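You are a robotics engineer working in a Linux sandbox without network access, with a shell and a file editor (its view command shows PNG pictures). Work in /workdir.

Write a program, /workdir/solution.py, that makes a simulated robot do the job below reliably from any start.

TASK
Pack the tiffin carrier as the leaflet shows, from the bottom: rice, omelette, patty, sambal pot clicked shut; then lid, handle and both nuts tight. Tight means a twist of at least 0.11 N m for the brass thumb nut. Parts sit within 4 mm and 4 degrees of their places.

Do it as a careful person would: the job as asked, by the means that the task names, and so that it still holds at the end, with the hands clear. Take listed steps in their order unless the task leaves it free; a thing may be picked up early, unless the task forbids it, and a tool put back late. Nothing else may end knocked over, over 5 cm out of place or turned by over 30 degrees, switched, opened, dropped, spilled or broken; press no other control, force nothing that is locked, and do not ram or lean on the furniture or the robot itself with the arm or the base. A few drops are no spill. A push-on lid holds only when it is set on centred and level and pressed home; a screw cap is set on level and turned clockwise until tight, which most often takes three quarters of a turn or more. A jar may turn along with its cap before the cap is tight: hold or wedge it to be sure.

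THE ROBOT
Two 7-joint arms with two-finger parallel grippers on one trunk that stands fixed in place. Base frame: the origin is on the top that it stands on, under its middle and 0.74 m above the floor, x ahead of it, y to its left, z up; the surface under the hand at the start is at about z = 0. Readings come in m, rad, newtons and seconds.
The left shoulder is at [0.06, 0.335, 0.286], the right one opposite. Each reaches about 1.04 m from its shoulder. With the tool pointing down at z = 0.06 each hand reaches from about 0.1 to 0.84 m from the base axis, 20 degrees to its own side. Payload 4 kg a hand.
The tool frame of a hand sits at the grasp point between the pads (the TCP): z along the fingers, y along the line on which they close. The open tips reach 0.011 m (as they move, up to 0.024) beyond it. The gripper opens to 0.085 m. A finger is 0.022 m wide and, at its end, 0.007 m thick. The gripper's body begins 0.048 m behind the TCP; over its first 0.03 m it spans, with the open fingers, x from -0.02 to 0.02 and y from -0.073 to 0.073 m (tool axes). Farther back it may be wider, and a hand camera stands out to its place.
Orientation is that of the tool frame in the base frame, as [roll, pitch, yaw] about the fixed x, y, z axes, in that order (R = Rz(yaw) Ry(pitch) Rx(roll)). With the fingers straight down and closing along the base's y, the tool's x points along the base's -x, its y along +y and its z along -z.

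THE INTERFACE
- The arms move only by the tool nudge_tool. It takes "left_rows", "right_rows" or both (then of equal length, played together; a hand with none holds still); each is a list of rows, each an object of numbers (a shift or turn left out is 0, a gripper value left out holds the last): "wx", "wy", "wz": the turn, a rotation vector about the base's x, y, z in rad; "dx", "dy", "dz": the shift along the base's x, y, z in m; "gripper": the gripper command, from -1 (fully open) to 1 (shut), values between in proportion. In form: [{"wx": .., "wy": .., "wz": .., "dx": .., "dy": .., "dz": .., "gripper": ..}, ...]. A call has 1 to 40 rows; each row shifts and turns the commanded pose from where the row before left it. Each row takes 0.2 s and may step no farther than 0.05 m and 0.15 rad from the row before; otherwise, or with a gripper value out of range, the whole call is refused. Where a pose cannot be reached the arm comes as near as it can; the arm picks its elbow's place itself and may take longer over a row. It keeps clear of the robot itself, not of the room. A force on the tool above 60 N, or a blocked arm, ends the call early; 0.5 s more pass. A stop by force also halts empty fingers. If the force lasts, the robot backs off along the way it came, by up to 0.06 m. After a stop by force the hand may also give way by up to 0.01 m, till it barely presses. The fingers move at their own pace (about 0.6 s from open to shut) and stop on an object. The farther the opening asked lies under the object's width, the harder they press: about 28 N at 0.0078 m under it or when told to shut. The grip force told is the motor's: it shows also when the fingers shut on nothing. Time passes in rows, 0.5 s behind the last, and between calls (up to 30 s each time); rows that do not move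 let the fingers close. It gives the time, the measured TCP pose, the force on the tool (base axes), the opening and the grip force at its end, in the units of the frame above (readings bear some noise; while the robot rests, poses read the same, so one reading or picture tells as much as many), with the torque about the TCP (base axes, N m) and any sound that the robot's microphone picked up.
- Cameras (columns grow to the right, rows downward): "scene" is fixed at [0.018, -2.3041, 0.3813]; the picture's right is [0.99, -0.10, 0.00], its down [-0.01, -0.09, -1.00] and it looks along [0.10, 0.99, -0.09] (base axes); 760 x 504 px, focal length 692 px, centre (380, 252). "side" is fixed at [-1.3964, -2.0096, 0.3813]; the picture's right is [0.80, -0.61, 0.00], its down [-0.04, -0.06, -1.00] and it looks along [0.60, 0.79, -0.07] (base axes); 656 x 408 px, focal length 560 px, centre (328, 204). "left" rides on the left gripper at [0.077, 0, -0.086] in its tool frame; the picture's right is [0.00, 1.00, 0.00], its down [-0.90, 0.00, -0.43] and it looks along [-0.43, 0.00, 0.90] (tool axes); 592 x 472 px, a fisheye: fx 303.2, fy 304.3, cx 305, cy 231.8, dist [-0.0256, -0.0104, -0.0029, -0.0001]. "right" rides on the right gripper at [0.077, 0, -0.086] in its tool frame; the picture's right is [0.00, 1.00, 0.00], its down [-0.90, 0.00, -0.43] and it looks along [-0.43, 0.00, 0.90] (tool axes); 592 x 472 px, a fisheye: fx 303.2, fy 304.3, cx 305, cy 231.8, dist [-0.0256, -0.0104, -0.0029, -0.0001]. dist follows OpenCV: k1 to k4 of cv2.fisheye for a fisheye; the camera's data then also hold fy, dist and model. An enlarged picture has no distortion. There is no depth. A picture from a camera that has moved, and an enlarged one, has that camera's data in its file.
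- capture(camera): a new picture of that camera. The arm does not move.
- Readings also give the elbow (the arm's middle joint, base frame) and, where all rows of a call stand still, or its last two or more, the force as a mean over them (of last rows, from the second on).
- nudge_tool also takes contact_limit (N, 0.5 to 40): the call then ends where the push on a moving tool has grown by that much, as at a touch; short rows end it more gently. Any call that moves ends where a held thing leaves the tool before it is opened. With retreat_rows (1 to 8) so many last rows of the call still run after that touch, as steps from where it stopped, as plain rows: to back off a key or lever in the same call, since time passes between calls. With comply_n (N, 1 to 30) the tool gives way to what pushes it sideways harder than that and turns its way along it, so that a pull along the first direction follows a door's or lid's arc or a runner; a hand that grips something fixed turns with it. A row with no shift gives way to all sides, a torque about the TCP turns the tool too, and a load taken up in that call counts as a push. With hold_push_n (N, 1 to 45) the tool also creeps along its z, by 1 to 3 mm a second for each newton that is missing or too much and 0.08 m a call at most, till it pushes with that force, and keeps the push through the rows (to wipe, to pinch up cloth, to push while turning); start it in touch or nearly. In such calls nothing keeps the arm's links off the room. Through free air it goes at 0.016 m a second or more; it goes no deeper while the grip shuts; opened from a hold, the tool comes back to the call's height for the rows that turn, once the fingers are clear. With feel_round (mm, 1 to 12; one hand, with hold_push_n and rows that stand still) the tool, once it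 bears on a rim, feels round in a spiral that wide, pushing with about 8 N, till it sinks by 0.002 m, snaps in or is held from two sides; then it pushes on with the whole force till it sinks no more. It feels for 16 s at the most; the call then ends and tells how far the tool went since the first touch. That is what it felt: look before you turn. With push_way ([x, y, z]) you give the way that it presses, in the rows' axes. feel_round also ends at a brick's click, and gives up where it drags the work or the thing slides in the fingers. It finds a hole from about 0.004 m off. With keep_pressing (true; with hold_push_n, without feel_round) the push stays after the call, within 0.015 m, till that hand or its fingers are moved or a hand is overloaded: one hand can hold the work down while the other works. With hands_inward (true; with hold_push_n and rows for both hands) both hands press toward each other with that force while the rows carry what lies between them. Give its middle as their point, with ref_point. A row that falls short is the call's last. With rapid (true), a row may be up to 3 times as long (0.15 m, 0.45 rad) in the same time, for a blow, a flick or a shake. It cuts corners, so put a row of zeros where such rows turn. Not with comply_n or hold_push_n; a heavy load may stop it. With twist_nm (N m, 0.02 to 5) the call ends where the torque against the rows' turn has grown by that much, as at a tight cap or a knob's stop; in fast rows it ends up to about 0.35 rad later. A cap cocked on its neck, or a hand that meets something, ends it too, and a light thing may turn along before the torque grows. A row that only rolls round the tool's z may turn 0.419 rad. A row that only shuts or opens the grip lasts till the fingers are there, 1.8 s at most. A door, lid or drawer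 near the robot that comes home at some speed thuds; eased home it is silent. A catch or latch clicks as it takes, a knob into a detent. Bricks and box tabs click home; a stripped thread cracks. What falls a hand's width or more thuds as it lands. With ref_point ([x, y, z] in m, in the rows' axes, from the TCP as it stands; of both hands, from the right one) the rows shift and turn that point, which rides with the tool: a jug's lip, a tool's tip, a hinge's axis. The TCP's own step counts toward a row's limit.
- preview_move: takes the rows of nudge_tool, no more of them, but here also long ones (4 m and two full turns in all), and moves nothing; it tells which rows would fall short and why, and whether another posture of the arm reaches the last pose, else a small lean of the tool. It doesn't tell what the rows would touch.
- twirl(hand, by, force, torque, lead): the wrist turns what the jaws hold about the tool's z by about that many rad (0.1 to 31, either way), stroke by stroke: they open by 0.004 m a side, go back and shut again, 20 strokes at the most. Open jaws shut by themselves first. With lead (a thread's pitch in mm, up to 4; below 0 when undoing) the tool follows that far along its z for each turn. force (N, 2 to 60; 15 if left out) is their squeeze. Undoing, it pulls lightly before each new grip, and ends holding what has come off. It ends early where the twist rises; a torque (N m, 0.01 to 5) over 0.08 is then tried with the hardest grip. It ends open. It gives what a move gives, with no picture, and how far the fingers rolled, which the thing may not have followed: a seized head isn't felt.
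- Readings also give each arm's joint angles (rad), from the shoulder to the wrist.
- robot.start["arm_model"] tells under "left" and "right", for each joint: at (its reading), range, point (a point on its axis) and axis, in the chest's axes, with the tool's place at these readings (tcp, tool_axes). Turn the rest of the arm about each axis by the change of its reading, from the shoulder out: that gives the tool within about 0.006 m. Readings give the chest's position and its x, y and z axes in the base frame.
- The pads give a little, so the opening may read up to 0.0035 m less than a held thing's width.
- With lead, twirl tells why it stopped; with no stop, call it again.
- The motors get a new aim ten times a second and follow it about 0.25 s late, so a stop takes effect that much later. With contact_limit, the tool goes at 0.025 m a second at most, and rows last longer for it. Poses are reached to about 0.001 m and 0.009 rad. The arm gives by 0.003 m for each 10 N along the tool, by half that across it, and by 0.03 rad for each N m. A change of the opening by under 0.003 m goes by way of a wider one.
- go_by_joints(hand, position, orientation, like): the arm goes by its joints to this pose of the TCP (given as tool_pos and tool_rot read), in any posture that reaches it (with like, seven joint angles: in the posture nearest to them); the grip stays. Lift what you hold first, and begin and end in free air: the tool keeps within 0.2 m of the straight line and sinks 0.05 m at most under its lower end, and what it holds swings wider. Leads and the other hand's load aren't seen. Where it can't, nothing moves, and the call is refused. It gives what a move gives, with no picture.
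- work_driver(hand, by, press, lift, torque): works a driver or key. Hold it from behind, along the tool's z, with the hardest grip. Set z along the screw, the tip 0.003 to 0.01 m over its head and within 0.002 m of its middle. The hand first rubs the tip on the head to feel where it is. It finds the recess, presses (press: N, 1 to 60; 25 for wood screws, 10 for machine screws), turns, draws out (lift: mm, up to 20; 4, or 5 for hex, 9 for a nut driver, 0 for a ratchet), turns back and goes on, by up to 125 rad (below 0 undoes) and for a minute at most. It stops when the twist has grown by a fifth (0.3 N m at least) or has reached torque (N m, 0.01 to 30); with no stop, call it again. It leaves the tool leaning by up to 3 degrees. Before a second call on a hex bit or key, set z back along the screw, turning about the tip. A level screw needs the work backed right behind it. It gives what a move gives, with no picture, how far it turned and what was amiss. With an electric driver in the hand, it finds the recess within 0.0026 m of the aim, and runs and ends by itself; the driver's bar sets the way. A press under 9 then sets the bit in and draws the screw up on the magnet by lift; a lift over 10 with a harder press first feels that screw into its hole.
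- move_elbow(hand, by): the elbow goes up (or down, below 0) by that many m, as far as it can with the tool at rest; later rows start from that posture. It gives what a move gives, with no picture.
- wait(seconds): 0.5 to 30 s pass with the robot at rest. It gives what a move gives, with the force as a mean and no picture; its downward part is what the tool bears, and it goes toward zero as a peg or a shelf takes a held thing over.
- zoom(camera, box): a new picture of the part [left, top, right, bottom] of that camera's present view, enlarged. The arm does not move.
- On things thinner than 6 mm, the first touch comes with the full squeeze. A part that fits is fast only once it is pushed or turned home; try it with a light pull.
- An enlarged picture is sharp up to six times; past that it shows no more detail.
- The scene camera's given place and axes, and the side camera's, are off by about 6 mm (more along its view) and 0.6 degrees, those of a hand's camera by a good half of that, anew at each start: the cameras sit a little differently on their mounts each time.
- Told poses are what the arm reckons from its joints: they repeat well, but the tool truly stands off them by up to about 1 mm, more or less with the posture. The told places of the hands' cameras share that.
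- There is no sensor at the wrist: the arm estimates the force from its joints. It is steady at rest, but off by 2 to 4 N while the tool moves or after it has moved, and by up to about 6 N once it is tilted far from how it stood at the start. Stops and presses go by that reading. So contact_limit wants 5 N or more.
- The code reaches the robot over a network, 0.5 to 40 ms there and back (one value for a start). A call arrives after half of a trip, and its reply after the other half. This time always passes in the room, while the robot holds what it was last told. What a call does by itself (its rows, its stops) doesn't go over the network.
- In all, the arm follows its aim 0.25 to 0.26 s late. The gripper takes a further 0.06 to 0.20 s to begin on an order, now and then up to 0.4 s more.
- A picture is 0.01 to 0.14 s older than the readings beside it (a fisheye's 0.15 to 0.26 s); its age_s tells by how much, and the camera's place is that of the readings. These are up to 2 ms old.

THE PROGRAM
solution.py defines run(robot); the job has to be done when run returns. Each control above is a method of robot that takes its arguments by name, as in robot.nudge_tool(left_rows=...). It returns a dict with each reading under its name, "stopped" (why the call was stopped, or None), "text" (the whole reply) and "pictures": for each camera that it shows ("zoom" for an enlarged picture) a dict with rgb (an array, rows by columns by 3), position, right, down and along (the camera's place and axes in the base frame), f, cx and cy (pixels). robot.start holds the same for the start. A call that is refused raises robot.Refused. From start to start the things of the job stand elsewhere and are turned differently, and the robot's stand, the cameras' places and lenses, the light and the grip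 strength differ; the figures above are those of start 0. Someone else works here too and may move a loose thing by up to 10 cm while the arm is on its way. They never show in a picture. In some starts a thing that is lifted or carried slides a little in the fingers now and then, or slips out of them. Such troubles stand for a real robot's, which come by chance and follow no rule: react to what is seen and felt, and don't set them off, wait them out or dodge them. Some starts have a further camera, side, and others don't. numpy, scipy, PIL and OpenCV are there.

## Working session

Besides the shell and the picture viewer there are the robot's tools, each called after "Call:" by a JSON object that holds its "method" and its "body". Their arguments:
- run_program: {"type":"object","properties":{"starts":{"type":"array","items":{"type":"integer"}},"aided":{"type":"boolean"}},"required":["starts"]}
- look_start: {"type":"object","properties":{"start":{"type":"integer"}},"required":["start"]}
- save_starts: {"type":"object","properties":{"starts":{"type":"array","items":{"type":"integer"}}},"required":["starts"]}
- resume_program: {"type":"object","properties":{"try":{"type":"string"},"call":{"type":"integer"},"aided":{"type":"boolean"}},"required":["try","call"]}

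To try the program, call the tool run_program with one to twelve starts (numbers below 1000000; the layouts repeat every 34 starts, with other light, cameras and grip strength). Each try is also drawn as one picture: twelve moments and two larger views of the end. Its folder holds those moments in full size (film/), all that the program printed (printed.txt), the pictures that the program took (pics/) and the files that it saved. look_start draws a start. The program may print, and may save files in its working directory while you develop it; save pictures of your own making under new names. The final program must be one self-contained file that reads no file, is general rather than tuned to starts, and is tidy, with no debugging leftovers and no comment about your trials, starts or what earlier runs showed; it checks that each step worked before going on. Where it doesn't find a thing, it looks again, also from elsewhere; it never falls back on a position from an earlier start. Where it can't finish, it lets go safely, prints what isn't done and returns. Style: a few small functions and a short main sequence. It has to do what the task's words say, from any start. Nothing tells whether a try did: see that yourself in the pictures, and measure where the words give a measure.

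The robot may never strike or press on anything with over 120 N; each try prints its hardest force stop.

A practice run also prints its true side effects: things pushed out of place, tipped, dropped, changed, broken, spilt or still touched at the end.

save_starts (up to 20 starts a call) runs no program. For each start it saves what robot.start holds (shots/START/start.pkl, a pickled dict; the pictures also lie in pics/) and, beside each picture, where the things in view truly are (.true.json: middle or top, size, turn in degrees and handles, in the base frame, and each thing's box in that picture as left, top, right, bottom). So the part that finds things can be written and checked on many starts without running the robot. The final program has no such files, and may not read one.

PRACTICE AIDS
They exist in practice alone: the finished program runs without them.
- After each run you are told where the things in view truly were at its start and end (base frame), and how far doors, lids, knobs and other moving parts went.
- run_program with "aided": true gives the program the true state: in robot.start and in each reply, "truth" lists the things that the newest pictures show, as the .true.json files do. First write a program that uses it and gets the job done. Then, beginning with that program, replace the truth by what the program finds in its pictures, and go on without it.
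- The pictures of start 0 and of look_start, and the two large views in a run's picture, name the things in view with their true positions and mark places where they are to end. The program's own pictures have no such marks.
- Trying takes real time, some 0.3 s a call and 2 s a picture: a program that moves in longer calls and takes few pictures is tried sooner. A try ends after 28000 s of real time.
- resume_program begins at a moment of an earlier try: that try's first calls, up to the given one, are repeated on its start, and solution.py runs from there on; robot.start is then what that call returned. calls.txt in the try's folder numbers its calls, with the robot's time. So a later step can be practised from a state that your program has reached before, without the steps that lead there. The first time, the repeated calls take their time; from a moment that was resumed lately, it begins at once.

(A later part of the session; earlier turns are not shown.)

```bash
cd /workdir && ls . dev src runs && cat src/10_geom.py src/20_hand.py src/30_view.py
```

```text
.:
dev
pics
runs
shots
solution.py
src
start0

dev:
a.png
b.png
ba.py
base.py
cal.pkl
colors.py
ex1.py
ex2.py
ex3.py
fing.py
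geo1.py
layouts.py
m0.png
m1.png
m2.png
mont.py
padfit.py
plan.py
plan0.png
plan1.png
plan2.png
reach.py

runs:
003_start0
004_start13
004_start19
004_start4
005_start27

src:
10_geom.py
20_hand.py
30_view.py
import itertools
from dataclasses import dataclass

import cv2
import numpy as np
from scipy.ndimage import gaussian_filter1d
from scipy.spatial.transform import Rotation

MM = 0.001
UP = np.array([0.0, 0.0, 1.0])
HANDS = ("left", "right")


class Trouble(Exception):
    """A step did not work out."""


# ---------------------------------------------------------------- poses (4 x 4)

def unit(v):
    return v / (np.linalg.norm(v, axis=-1, keepdims=True) + 1e-12)


def pose(position=(0, 0, 0), rotation=None):
    out = np.eye(4)
    out[:3, 3] = position
    if rotation is not None:
        out[:3, :3] = rotation
    return out


def shift(x=0.0, y=0.0, z=0.0):
    return pose((x, y, z))


def turn(x=0.0, y=0.0, z=0.0):
    return pose(rotation=Rotation.from_rotvec((x, y, z)).as_matrix())


def inverse(frame):
    return pose(-frame[:3, 3] @ frame[:3, :3], frame[:3, :3].T)


def apply(frame, points):
    return np.asarray(points) @ frame[:3, :3].T + frame[:3, 3]


def heading(frame):
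    return np.arctan2(frame[1, 0], frame[0, 0])


def lean(frame):
    return np.arccos(min(1.0, abs(frame[2, 2])))


def upright(frame):
    return pose(frame[:3, 3]) @ turn(z=heading(frame))


def gap(a, b):
    """Level distance between two poses."""
    return np.linalg.norm(a[:2, 3] - b[:2, 3])


def difference(goal, start):
    """Shift and rotation vector from one pose to another, in base axes."""
    spin = Rotation.from_matrix(goal[:3, :3] @ start[:3, :3].T).as_rotvec()
    return np.r_[goal[:3, 3] - start[:3, 3], spin]


FINGERS_DOWN = turn(y=np.pi)


# ---------------------------------------------------------------- the hand's shape

OPEN = 0.0852


def tip_reach(width):
    """How far the fingertips stand beyond the TCP at this opening."""
    return np.sqrt(0.0575 ** 2 - (width / 2 - 0.0057) ** 2) - 0.0329


def hand_boxes(width):
    """Fingers, links, body, camera and wrist as boxes (low, high corner) in the tool frame."""
    half, tip = width / 2 / MM, tip_reach(width) / MM
    finger = [(11, half + 7, tip), (8, half + 12.5, tip - 9), (14, half + 20, tip - 39)]
    boxes = [[(-x, half, tip - 50), (x, y, z)] for x, y, z in finger]
    boxes += [[(-x, -y, tip - 50), (x, -half, z)] for x, y, z in finger]
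    span = max(half + 32, 64)
    boxes += [[(-20, -span, -100), (20, span, tip - 44)],
              [(-36, -36, -310), (36, 36, -72)],
              [(30, -13, -135), (98, 13, -86)],
              [(30, -46, -175), (78, 46, -136)]]
    return np.array(boxes) * MM


# ---------------------------------------------------------------- pictures and edge fitting

def to_pixels(lens, camera, points):
    """Pixel coordinates of base-frame points, for a fisheye or an enlarged picture."""
    x, y, z = np.moveaxis(apply(inverse(camera), points), -1, 0)
    if "dist" in lens:
        radius = np.hypot(x, y) + 1e-9
        angle = np.arctan2(radius, z)
        scale = angle * np.polyval([*lens["dist"][::-1], 1], angle ** 2) / radius
    else:
        scale = 1 / np.maximum(z, 1e-3)
    return np.stack([lens["cx"] + lens["f"] * x * scale,
                     lens["cy"] + lens.get("fy", lens["f"]) * y * scale], -1)


@dataclass
class View:
    """A picture of a hand's camera, with the hand's state at that moment."""
    picture: dict
    camera: np.ndarray
    tool: np.ndarray
    width: float

    @property
    def eye(self):
        return self.camera[:3, 3]

    def colours(self, points):
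        pixels = (to_pixels(self.picture, self.camera, points) - 0.5).astype(np.float32)
        flat = pixels.reshape(len(points), -1, 2)
        found = cv2.remap(self.picture["rgb"].astype(np.float32), flat, None, cv2.INTER_LINEAR,
                          borderMode=cv2.BORDER_REPLICATE)
        return found.reshape(*pixels.shape[:-1], 3)

    def shows(self, points, past_hand=True):
        """Which points are inside the picture and not hidden by the hand."""
        pixels = to_pixels(self.picture, self.camera, points)
        size = np.array(self.picture["rgb"].shape[1::-1])
        seen = np.all((pixels > 3) & (pixels < size - 3), axis=-1)
        if "dist" in self.picture:
            seen &= unit(points - self.eye) @ self.camera[:3, 2] > 0.56
        if past_hand:
            eye = apply(inverse(self.tool), self.eye)
            ray = apply(inverse(self.tool), points) - eye + 1e-9
            for box in hand_boxes(self.width)[:8] + np.array([[-1], [1]]) * 0.7 * MM:
                near, far = (box[0] - eye) / ray, (box[1] - eye) / ray
                enter, leave = np.minimum(near, far).max(-1), np.maximum(near, far).min(-1)
                seen &= (enter > leave) | (enter > 1)
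        return seen


# An outline is a function of the eye's place that returns rows of visible edge points:
# x, y, z, the edge's direction, and how far the surface bulges out to its right. All in mm.

def line(start, end, count, bulge=0.0):
    points = np.linspace(start, end, count)
    return np.c_[points, np.tile(unit(points[-1] - points[0]), (count, 1)), np.full(count, bulge)]


def circle(radius, z, count, x=0.0, bulge=0.0):
    angle = np.arange(count) * 2 * np.pi / count
    cos, sin, zero = np.cos(angle), np.sin(angle), np.zeros(count)
    return np.c_[x + radius * cos, radius * sin, z + zero, -sin, cos, zero, bulge + zero]


def tube(edges):
    """Both sides of a wire that runs along these edge points."""
    return np.vstack([edges, edges * (1, 1, 1, -1, -1, -1, 1)])


def facing(eye, edges, slope):
    """Whether a face at a circle, its normal this many degrees above level, is turned to the eye."""
    outward = np.cross(edges[:, 3:6], UP)
    normal = outward * np.cos(np.radians(slope)) + UP * np.sin(np.radians(slope))
    return np.sum(normal * (eye - edges[:, :3]), axis=1) > 0


def corner(eye, edges, low, high):
    """The part of a circle that shows as an edge, between faces of these two slopes."""
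    below, above = facing(eye, edges, low), facing(eye, edges, high)
    edges[below & ~above, 3:6] *= -1
    return edges[(below ^ above) | (below & above & (edges[:, 6] == 0))]


def flanks(eye, radius, bottom, top, count, x=0.0):
    """The two outline lines of an upright cylinder."""
    distance = np.hypot(eye[0] - x, eye[1])
    if distance < 1.2 * radius:
        return np.zeros((0, 7))
    toward, half = np.arctan2(eye[1], eye[0] - x), np.arccos(radius / distance)
    rows = []
    for angle, ends in ((toward + half, (bottom, top)), (toward - half, (top, bottom))):
        foot = (x + radius * np.cos(angle), radius * np.sin(angle))
        rows.append(line((*foot, ends[0]), (*foot, ends[1]), count))
    return np.vstack(rows)


def not_behind(eye, edges, radius, bottom, top):
    """Drops edge points that an upright cylinder round the origin hides."""
    along = edges[:, None, :3] + np.linspace(0.005, 0.7, 60)[:, None] * (eye - edges[:, None, :3])
    inside = (np.hypot(along[..., 0], along[..., 1]) < radius) & (along[..., 2] > bottom) & (along[..., 2] < top)
    return edges[~inside.any(axis=1)]


def edge_offsets(view, outline, place, reach, past_hand):
    """Outline points, their normals, and the offset and strength of the nearest edge in the picture."""
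    edges = outline(apply(inverse(place), view.eye) / MM)
    points, along = apply(place, edges[:, :3] * MM), edges[:, 3:6] @ place[:3, :3].T
    normal = unit(np.cross(points - view.eye, along))
    points = points + edges[:, 6:] * MM * normal
    seen = view.shows(points, past_hand)
    points, along, normal = points[seen], along[seen], normal[seen]
    if not len(points):
        return np.zeros((0, 8))
    pixel = np.linalg.norm(points - view.eye, axis=1).mean() / view.picture["f"]
    step = max(reach / 12, pixel / 2)
    offsets = np.arange(-28, 29) * step
    grid = (points[:, None, None] + offsets[:, None, None] * normal[:, None, None]
            + np.array([-3, 0, 3])[:, None] * step * along[:, None, None])
    profile = np.log(view.colours(grid).mean(axis=2) + 20)
    slope = np.linalg.norm(gaussian_filter1d(profile, 1.6, axis=1, order=1, mode="nearest"), axis=2) * 4
    left, mid, right = slope[:, :-2], slope[:, 1:-1], slope[:, 2:]
    merit = np.sqrt(mid) * np.exp(-0.5 * (offsets[1:-1] / reach) ** 2) * ((mid >= left) & (mid > right))
    best = np.arange(len(points)), merit.argmax(axis=1)
    vertex = 0.5 * (left - right)[best] / np.minimum((left - 2 * mid + right)[best], -1e-9)
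    offset = offsets[1:-1][best[1]] + step * np.clip(vertex, -1, 1)
    return np.c_[points, normal, offset, mid[best] ** 2 / (mid[best] ** 2 + 0.06 ** 2)]


def fit(views, outline, guess, slack, reaches, past_hand=True):
    """Moves an outline onto the edges in the views; returns its pose and the share of it that is borne out.

    slack is how far the guess may be off (mm and degrees, own axes); reaches are the search widths in mm.
    """
    place, slack = guess, np.array(slack) * np.repeat([MM, np.pi / 180], 3) + 1e-7
    for reach in np.array(reaches) * MM:
        found = np.vstack([edge_offsets(view, outline, place, reach, past_hand) for view in views])
        if len(found) < 8:
            return guess, 0.0
        points, normal = apply(inverse(place), found[:, :3]), found[:, 3:6] @ place[:3, :3]
        offset, strength = found[:, 6], found[:, 7]
        jacobian, step = np.c_[normal, np.cross(points, normal)], np.zeros(6)
        prior = difference(inverse(place) @ guess, np.eye(4))
        for spread in np.array([1.0, 0.7, 0.5, 0.35, 0.25]) * reach:
            weight = strength / (1 + ((offset - jacobian @ step) / spread) ** 2) ** 2 / reach ** 2
            step = np.linalg.solve(jacobian.T * weight @ jacobian + np.diag(slack ** -2.0),
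                                   jacobian.T * weight @ offset + prior / slack ** 2)
        place = place @ shift(*step[:3]) @ turn(*step[3:])
    return place, np.mean(strength * np.exp(-((offset - jacobian @ step) / (0.6 * reach)) ** 2))


def pad_outline(eye):
    """The edges of both open finger pads in the tool frame."""
    rows = []
    for side in (1, -1):
        face, back, outer = side * 42.45, side * 44.03, side * 49.07
        rows += [line((10.9, back, -24), (10.9, back, 4), 10), line((10.9, outer, -24), (10.9, outer, -4), 10),
                 line((-10.9, face, -24), (-10.9, face, 4), 10), line((-7, face, 11.3), (7, face, 11.3), 6),
                 line((-9, face, -25.92), (9, face, -25.92), 6)]
        rows += [line((10.9, back + side, z), (10.9, outer - side, z), 6) for z in (-25.92, 8.04)]
    return np.vstack(rows)
```

```bash
cd /workdir && cat dev/geo1.py dev/ex3.py dev/base.py dev/layouts.py dev/mont.py
```

```text
import sys,json,glob,pickle; sys.path.insert(0,'dev')
exec(''.join(open(f).read() for f in sorted(glob.glob('src/[123]0*.py'))))
np.set_printoptions(precision=2,suppress=True,linewidth=200)
a_=np.arcsin(.4308); MOUNT=pose((.0767,0,-.0857),np.array([[0,1,0],[-np.cos(a_),0,-np.sin(a_)],[-np.sin(a_),0,np.cos(a_)]]).T)
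def told(p): return pose(p['position'],Rotation.from_matrix(np.stack([p['right'],p['down'],p['along']],1)).as_matrix())
def loadpic(f):
    p={k:np.array(v) if isinstance(v,list) else v for k,v in json.load(open(f+'.json')).items()}; p['rgb']=cv2.imread(f+'.png')[...,::-1].copy(); return p
def calib(pics):
    V=[View(p,MOUNT,np.eye(4),OPEN) for p in pics]; c=MOUNT[:3,:3]
    res=[fit(V,pad_outline,pose(c@np.array(d)*MM),(6,6,6,.3,.3,.3),(3,2,1.5,1,.6,.4,.3,.3),False) for d in itertools.product((-4,0,4),(-4,0,4),(-5,5))]
    T,s=max(res,key=lambda r:r[1]); return inverse(T)@MOUNT,s,sum(r[1]>s-.02 for r in res)
def draw(view,outline,place,im=None,col=(255,0,255),sc=1):
    if im is None: im=cv2.resize(view.picture['rgb'][...,::-1],None,fx=sc,fy=sc,interpolation=cv2.INTER_CUBIC)
    e=outline(apply(inverse(place),view.eye)/MM); P=apply(place,e[:,:3]*MM); al=e[:,3:6]@place[:3,:3].T
    P=P+e[:,6:]*MM*unit(np.cross(P-view.eye,al)); ok=view.shows(P,outline is not pad_outline)
    for (u,v),o in zip((to_pixels(view.picture,view.camera,P)*sc-.5).clip(-9999,9999),ok):
        if o: cv2.circle(im,(int(u*16),int(v*16)),16,col,-1,cv2.LINE_AA,4)
    return im
if __name__=='__main__':
    from ba import load
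    for run in('004_start4','004_start13','004_start19'):
        L=load(run)
        for h in HANDS:
            F=[p for p in L if p['tag']=='finger' and p['hand']==h]; st=pickle.load(open(f"shots/{run.split('start')[1]}/start.pkl",'rb'))
            for name,pics in(('zoom',F[1:3]),('wide',F[:1]),('start',[st['pictures'][h]])):
                M,s,n=calib(pics); D=inverse(MOUNT)@M; d=difference(D,np.eye(4)); print(run,h,name,d[:3]*1e3,np.degrees(d[3:]),round(s,2),n)
class Kin:
    def __init__(s,robot,h):
        m=robot.start['arm_model'][h]; s.at=np.array(m['at']); s.lim=np.array(m['range'])
        s.pt=np.array(m['point'])+robot.start['chest position']; s.ax=unit(np.array(m['axis']))
        s.tool=pose(np.array(m['tcp'])+robot.start['chest position'],Rotation.from_matrix(np.array(m['tool_axes']).T).as_matrix())
    def fk(s,q):
        T=np.eye(4); P=[];A=[]
        for R,p,a in zip(Rotation.from_rotvec(s.ax*(q-s.at)[:,None]).as_matrix(),s.pt,s.ax):
            P.append(apply(T,p)); A.append(T[:3,:3]@a); T=T@pose(p-R@p,R)
        return T@s.tool,np.array(P),np.array(A)
    def ik(s,G):
        w=apply(G,(0,0,-.31))-s.pt[1]
        q=np.array([np.arctan2(w[1],w[0])*s.ax[0,2],.4,0,1.7,0,1.04,0])
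        q[6]=-difference(G,s.fk(q)[0])[5]*np.sign(s.ax[6]@s.tool[:3,2])
        free=[0,1,3,4,5,6]
        for i in range(30):
            T,P,A=s.fk(q); e=difference(G,T)
            if np.abs(e).max()<1e-4: q=(q+np.pi)%(2*np.pi)-np.pi; return q
            J=np.hstack([np.cross(A,T[:3,3]-P),A]).T[:,free]
            q[free]+=np.clip(J.T@np.linalg.solve(J@J.T+1e-4*np.eye(6),e),-.4,.4)
def run(robot):
    import sys; out=open('out.txt','w'); old=sys.stdout; sys.stdout=out
    np.set_printoptions(precision=2,suppress=True,linewidth=200)
    b=Bot(robot); e=Eye(b); K={h:Kin(robot,h) for h in HANDS}
    now=lambda h:pose(*b.pose(h))
    def joints(h,G):
        q=K[h].ik(G); t=b.last['t']
        r=b.call('go_by_joints',hand=h,position=G[:3,3].tolist(),orientation=Rotation.from_matrix(G[:3,:3]).as_euler('xyz').tolist(),like=q.tolist())
        print('J',h,round(r['t']-t,1),'s q',q,np.array(r[h+'_joint angles'])-q,'err',difference(G,now(h))*1e3,r['stopped'])
        return r
    D=lambda x,y,z,yaw=0,pitch=0:pose((x,y,z),down(yaw,pitch))
    def row(h,d,n=1,**k):
        return b.call('nudge_tool',**{h+'_rows':[dict(zip(('dx','dy','dz','wx','wy','wz'),map(float,d/n)))]*n},**k)
    r=joints('left',D(.3,.62,.35)); print([l for l in r['text'].split('\n') if not l.startswith(('left_','right_','chest'))])
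    h='right'
    for yaw in(0,1.57):
        joints(h,D(.35,-.45,.33,yaw)); e.zoom
        u,v=project(robot.start['pictures']['scene'],[.33,-.45,.42]); robot.zoom(camera='scene',box=[int(u-65),int(v-65),int(u+65),int(v+65)])
    for G in(D(.33,.0,.3,1.),D(.3,-.05,.33,-1.),D(.3,.1,.3,-2.5)):
        joints(h,G)
        b.call('wait',seconds=1); print(' wait',difference(G,now(h))*1e3)
        for i in range(4):
            row(h,difference(G,now(h))); print(' fix',difference(G,now(h))*1e3)
        row(h,np.zeros(6)); print(' zero',difference(G,now(h))*1e3)
        for i in range(3):
            G=shift(x=.0005)@G; row(h,np.r_[.0005,0,0,0,0,0]); print(' +x',difference(G,now(h))*1e3)
        for i in range(3):
            G=shift(z=-.005)@G; row(h,np.r_[0,0,-.005,0,0,0],contact_limit=6); print(' -z',difference(G,now(h))*1e3,b.last[h+'_wrist_force'],b.last['stopped'])
    # geometry pictures
    T=robot.start['truth']; get=lambda n,i=0:[t for t in T if t['name']==n][i]
    def look(h,t,half,yaws=(0,2.,-2.),dist=.12,dz=0):
        c=np.array(t['centre'])+[0,0,dz]
        for yaw in yaws:
            G=D(c[0],c[1],c[2]+dist,yaw)@shift(-.01); 
            joints(h,pose((*now(h)[:2,3],.32),now(h)[:3,:3])) if now(h)[2,3]<.25 and yaw==yaws[0] else None
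            if yaw==yaws[0]: joints(h,pose((*G[:2,3],.32),G[:3,:3]))
            joints(h,G); b.call('wait',seconds=.5); e.zoom(h,c,half,t['name'])
    def pads(h):
        p,R=b.pose(h)
        for s_ in(1,-1): e.zoom(h,p+R@[0,s_*.046,-.006],60,'finger')
    for n,half in(('sambal pot',60),('sambal pot lid',60),('potato patty',60),('brass thumb nut',40)):
        look(h,get(n),half,dist=.08)
    pads(h)
    look(h,get('enamel tin',3),130,yaws=(0,1.3,-1.3),dist=.10)
    look(h,get('tiffin frame'),170,yaws=(0,1.3,-1.3),dist=.07,dz=.11)
    t=get('tiffin frame'); a=np.radians(t['yaw'])
    for yaw in(0,1.3,-1.3):
        c=np.array(t['centre']); joints(h,D(c[0],c[1],.29,yaw)); b.call('wait',seconds=.5)
        for s_ in(1,-1): e.zoom(h,[c[0]+s_*.066*np.cos(a),c[1]+s_*.066*np.sin(a),.225],40,'tip')
        e.zoom(h,[c[0],c[1],.01],80,'base')
    for yaw in(-.5,0,.5):
        c=get('carrying handle')['centre']; joints(h,D(c[0]-.02,c[1],.30,yaw)); b.call('wait',seconds=.5); e.zoom(h,c,80,'carrying handle')
    joints(h,D(.3,-.6,.35)); h='left'
    for n,half in(('enamel lid',110),('rice mound',60),('spring onion omelette',60)):
        look(h,get(n),half,dist=.09)
    pads(h)
    e.save(); sys.stdout=old; out.close()
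import numpy as np, cv2, json, pickle
from scipy.spatial.transform import Rotation as Rot
def down(yaw=0.0, pitch=0.0):
    return (Rot.from_euler('z',yaw)*Rot.from_euler('y',pitch)).as_matrix() @ np.diag([-1.,1,-1])
class Bot:
    def __init__(s,robot):
        s.r=robot; s.last=robot.start; s.truth={}
        s.cmd={h:s.pose(h) for h in('left','right')}
    def pose(s,h):
        return np.array(s.last[h+'_tool_pos']),Rot.from_euler('xyz',s.last[h+'_tool_rot']).as_matrix()
    def call(s,name,**k):
        r=getattr(s.r,name)(**k)
        if 'left_tool_pos' in r: s.last=r
        return r
    def go(s,h,p=None,R=None,grip=None,step=0.04,turn=0.14,settle=0,**k):
        p0,R0=s.pose(h)
        p=p0 if p is None else np.array(p,float); R=R0 if R is None else R
        w=Rot.from_matrix(R@R0.T).as_rotvec(); d=p-p0
        n=max(1,int(np.ceil(max(np.linalg.norm(d)/step,np.linalg.norm(w)/turn))))
        row=dict(zip(('dx','dy','dz','wx','wy','wz'),map(float,np.r_[d,w]/n)))
        if grip is not None: row['gripper']=grip
        rows=[row]*n+[{'dx':0.}]*settle
        while rows:
            r=s.call('nudge_tool',**{h+'_rows':rows[:40]},**k); rows=rows[40:]
            if r['stopped']: break
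        return r
    def show(s,h,tag=''):
        r=s.last
        print(tag,'t',r['t'],'pos',r[h+'_tool_pos'],'rot',r[h+'_tool_rot'],'F',r[h+'_wrist_force'],'T',r[h+'_torque'],'w',r[h+'_width'],'g',r[h+'_grip_force'],'stop',r['stopped'])
def project(pic,P):
    d=np.asarray(P,float)-pic['position']
    x,y,z=d@pic['right'],d@pic['down'],d@pic['along']
    if 'dist' in pic:
        r=np.hypot(x,y)+1e-12; t=np.arctan2(r,z); k=pic['dist']
        td=t*(1+k[0]*t**2+k[1]*t**4+k[2]*t**6+k[3]*t**8)
        return np.stack([pic['cx']+pic['f']*td*x/r,pic['cy']+pic['fy']*td*y/r],-1)
    return np.stack([pic['cx']+pic['f']*x/z,pic['cy']+pic.get('fy',pic['f'])*y/z],-1)
class Eye:
    """logs pictures together with the tool pose"""
    def __init__(s,b):
        s.b=b; s.log=[]; s.mount={}; s.lens={}
        for h in('left','right'):
            pic=b.r.start['pictures'][h]; p,R=b.pose(h)
            s.lens[h]={k:pic[k] for k in('f','fy','cx','cy','dist')}
    def cam(s,h):
        p,R=s.b.pose(h); a=np.arcsin(0.4335)
        A=R@np.array([[0,1,0],[-np.cos(a),0,-np.sin(a)],[-np.sin(a),0,np.cos(a)]]).T
        return dict(s.lens[h],position=p+R@[.077,0,-.086],right=A[:,0],down=A[:,1],along=A[:,2])
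    def keep(s,h,pic,tag,truth):
        e=dict(pic); e['rgb']=cv2.imencode('.png',pic['rgb'][...,::-1])[1]
        e.update(hand=h,tag=tag,tool=s.b.pose(h),q=s.b.last[h+'_joint angles'],width=s.b.last[h+'_width'],truth=truth)
        s.log.append(e); return pic
    def wide(s,h,tag=''):
        r=s.b.r.capture(camera=h); return s.keep(h,r['pictures'][h],tag,r.get('truth'))
    def zoom(s,h,P,half,tag=''):
        u,v=project(s.cam(h),P); u=np.clip(u,half,592-half); v=np.clip(v,half,472-half)
        r=s.b.r.zoom(camera=h,box=[int(u-half),int(v-half),int(u+half),int(v+half)])
        return s.keep(h,r['pictures']['zoom'],tag,r.get('truth'))
    def save(s): pickle.dump(s.log,open('log.pkl','wb'))
def rz(a): return Rot.from_euler('z',a).as_matrix()
import json,glob,pickle,numpy as np,cv2
def things(s):
    out={}
    for f in glob.glob(f'shots/{s}/pics/*.true.json'):
        for t in json.load(open(f))['things']:
            out[(t['name'],tuple(t['centre']))]=t
    return sorted(out.values(),key=lambda t:t['name'])
if __name__=='__main__':
  for s in range(0,34):
    st=pickle.load(open(f'shots/{s}/start.pkl','rb'))
    print('==',s,st['left_tool_pos'],st['right_tool_pos'],st['chest position'],list(st['pictures']))
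    if s<5:
      for t in things(s): print('   ',t['name'],t['centre'],t['size'],t['yaw'],t['tilt'],t['foot_top_z'], {k:v for k,v in t.items() if k not in('name','centre','size','yaw','tilt','foot_top_z','box')})
import sys,cv2,numpy as np,glob,os
# mont.py out cols scale rot files...
out,cols,sc,rot=sys.argv[1],int(sys.argv[2]),float(sys.argv[3]),int(sys.argv[4])
ims=[]
for f in sys.argv[5:]:
    im=cv2.imread(f)
    if rot: im=im[::-1,::-1].copy()
    im=cv2.resize(im,None,fx=sc,fy=sc,interpolation=cv2.INTER_AREA if sc<1 else cv2.INTER_CUBIC)
    cv2.putText(im,os.path.basename(f)[:-4],(4,14),0,.45,(0,255,255),1)
    ims.append(im)
H=max(i.shape[0] for i in ims);W=max(i.shape[1] for i in ims)
rows=-(-len(ims)//cols); M=np.zeros((rows*H,cols*W,3),np.uint8)
for k,im in enumerate(ims): M[k//cols*H:k//cols*H+im.shape[0],k%cols*W:k%cols*W+im.shape[1]]=im
cv2.imwrite(out,M)
```

```bash
cd /workdir && ls runs/003_start0/pics | head -100 && ls runs/005_start27 runs/005_start27/pics && python dev/mont.py dev/a.png 3 0.8 0 runs/003_start0/pics/{022,024,026,031,033,035,037,040,042}_zoom.png
```

```text
000_left.json
000_left.png
000_right.json
000_right.png
000_scene.json
000_scene.png
000_side.json
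000_side.png
003_right.json
003_right.png
006_right.json
006_right.png
007_zoom.json
007_zoom.png
008_right.json
008_right.png
009_zoom.json
009_zoom.png
010_right.json
010_right.png
011_zoom.json
011_zoom.png
012_right.json
012_right.png
013_zoom.json
013_zoom.png
014_right.json
014_right.png
015_zoom.json
015_zoom.png
016_right.json
016_right.png
017_zoom.json
017_zoom.png
018_right.json
018_right.png
019_zoom.json
019_zoom.png
021_right.json
021_right.png
022_zoom.json
022_zoom.png
023_right.json
023_right.png
024_zoom.json
024_zoom.png
025_right.json
025_right.png
026_zoom.json
026_zoom.png
030_right.json
030_right.png
031_zoom.json
031_zoom.png
032_right.json
032_right.png
033_zoom.json
033_zoom.png
034_right.json
034_right.png
035_zoom.json
035_zoom.png
036_right.json
036_right.png
037_zoom.json
037_zoom.png
039_left.json
039_left.png
040_zoom.json
040_zoom.png
041_left.json
041_left.png
042_zoom.json
042_zoom.png
043_left.json
043_left.png
044_zoom.json
044_zoom.png
runs/005_start27:
calls.txt
film
film.png
out.txt
pics
printed.txt
solution.py

runs/005_start27/pics:
000_left.json
000_left.png
000_right.json
000_right.png
000_scene.json
000_scene.png
000_side.json
000_side.png
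004_zoom.json
004_zoom.png
007_zoom.json
007_zoom.png
057_zoom.json
057_zoom.png
061_zoom.json
061_zoom.png
065_zoom.json
065_zoom.png
071_zoom.json
071_zoom.png
075_zoom.json
075_zoom.png
079_zoom.json
079_zoom.png
085_zoom.json
085_zoom.png
089_zoom.json
089_zoom.png
093_zoom.json
093_zoom.png
099_zoom.json
099_zoom.png
```

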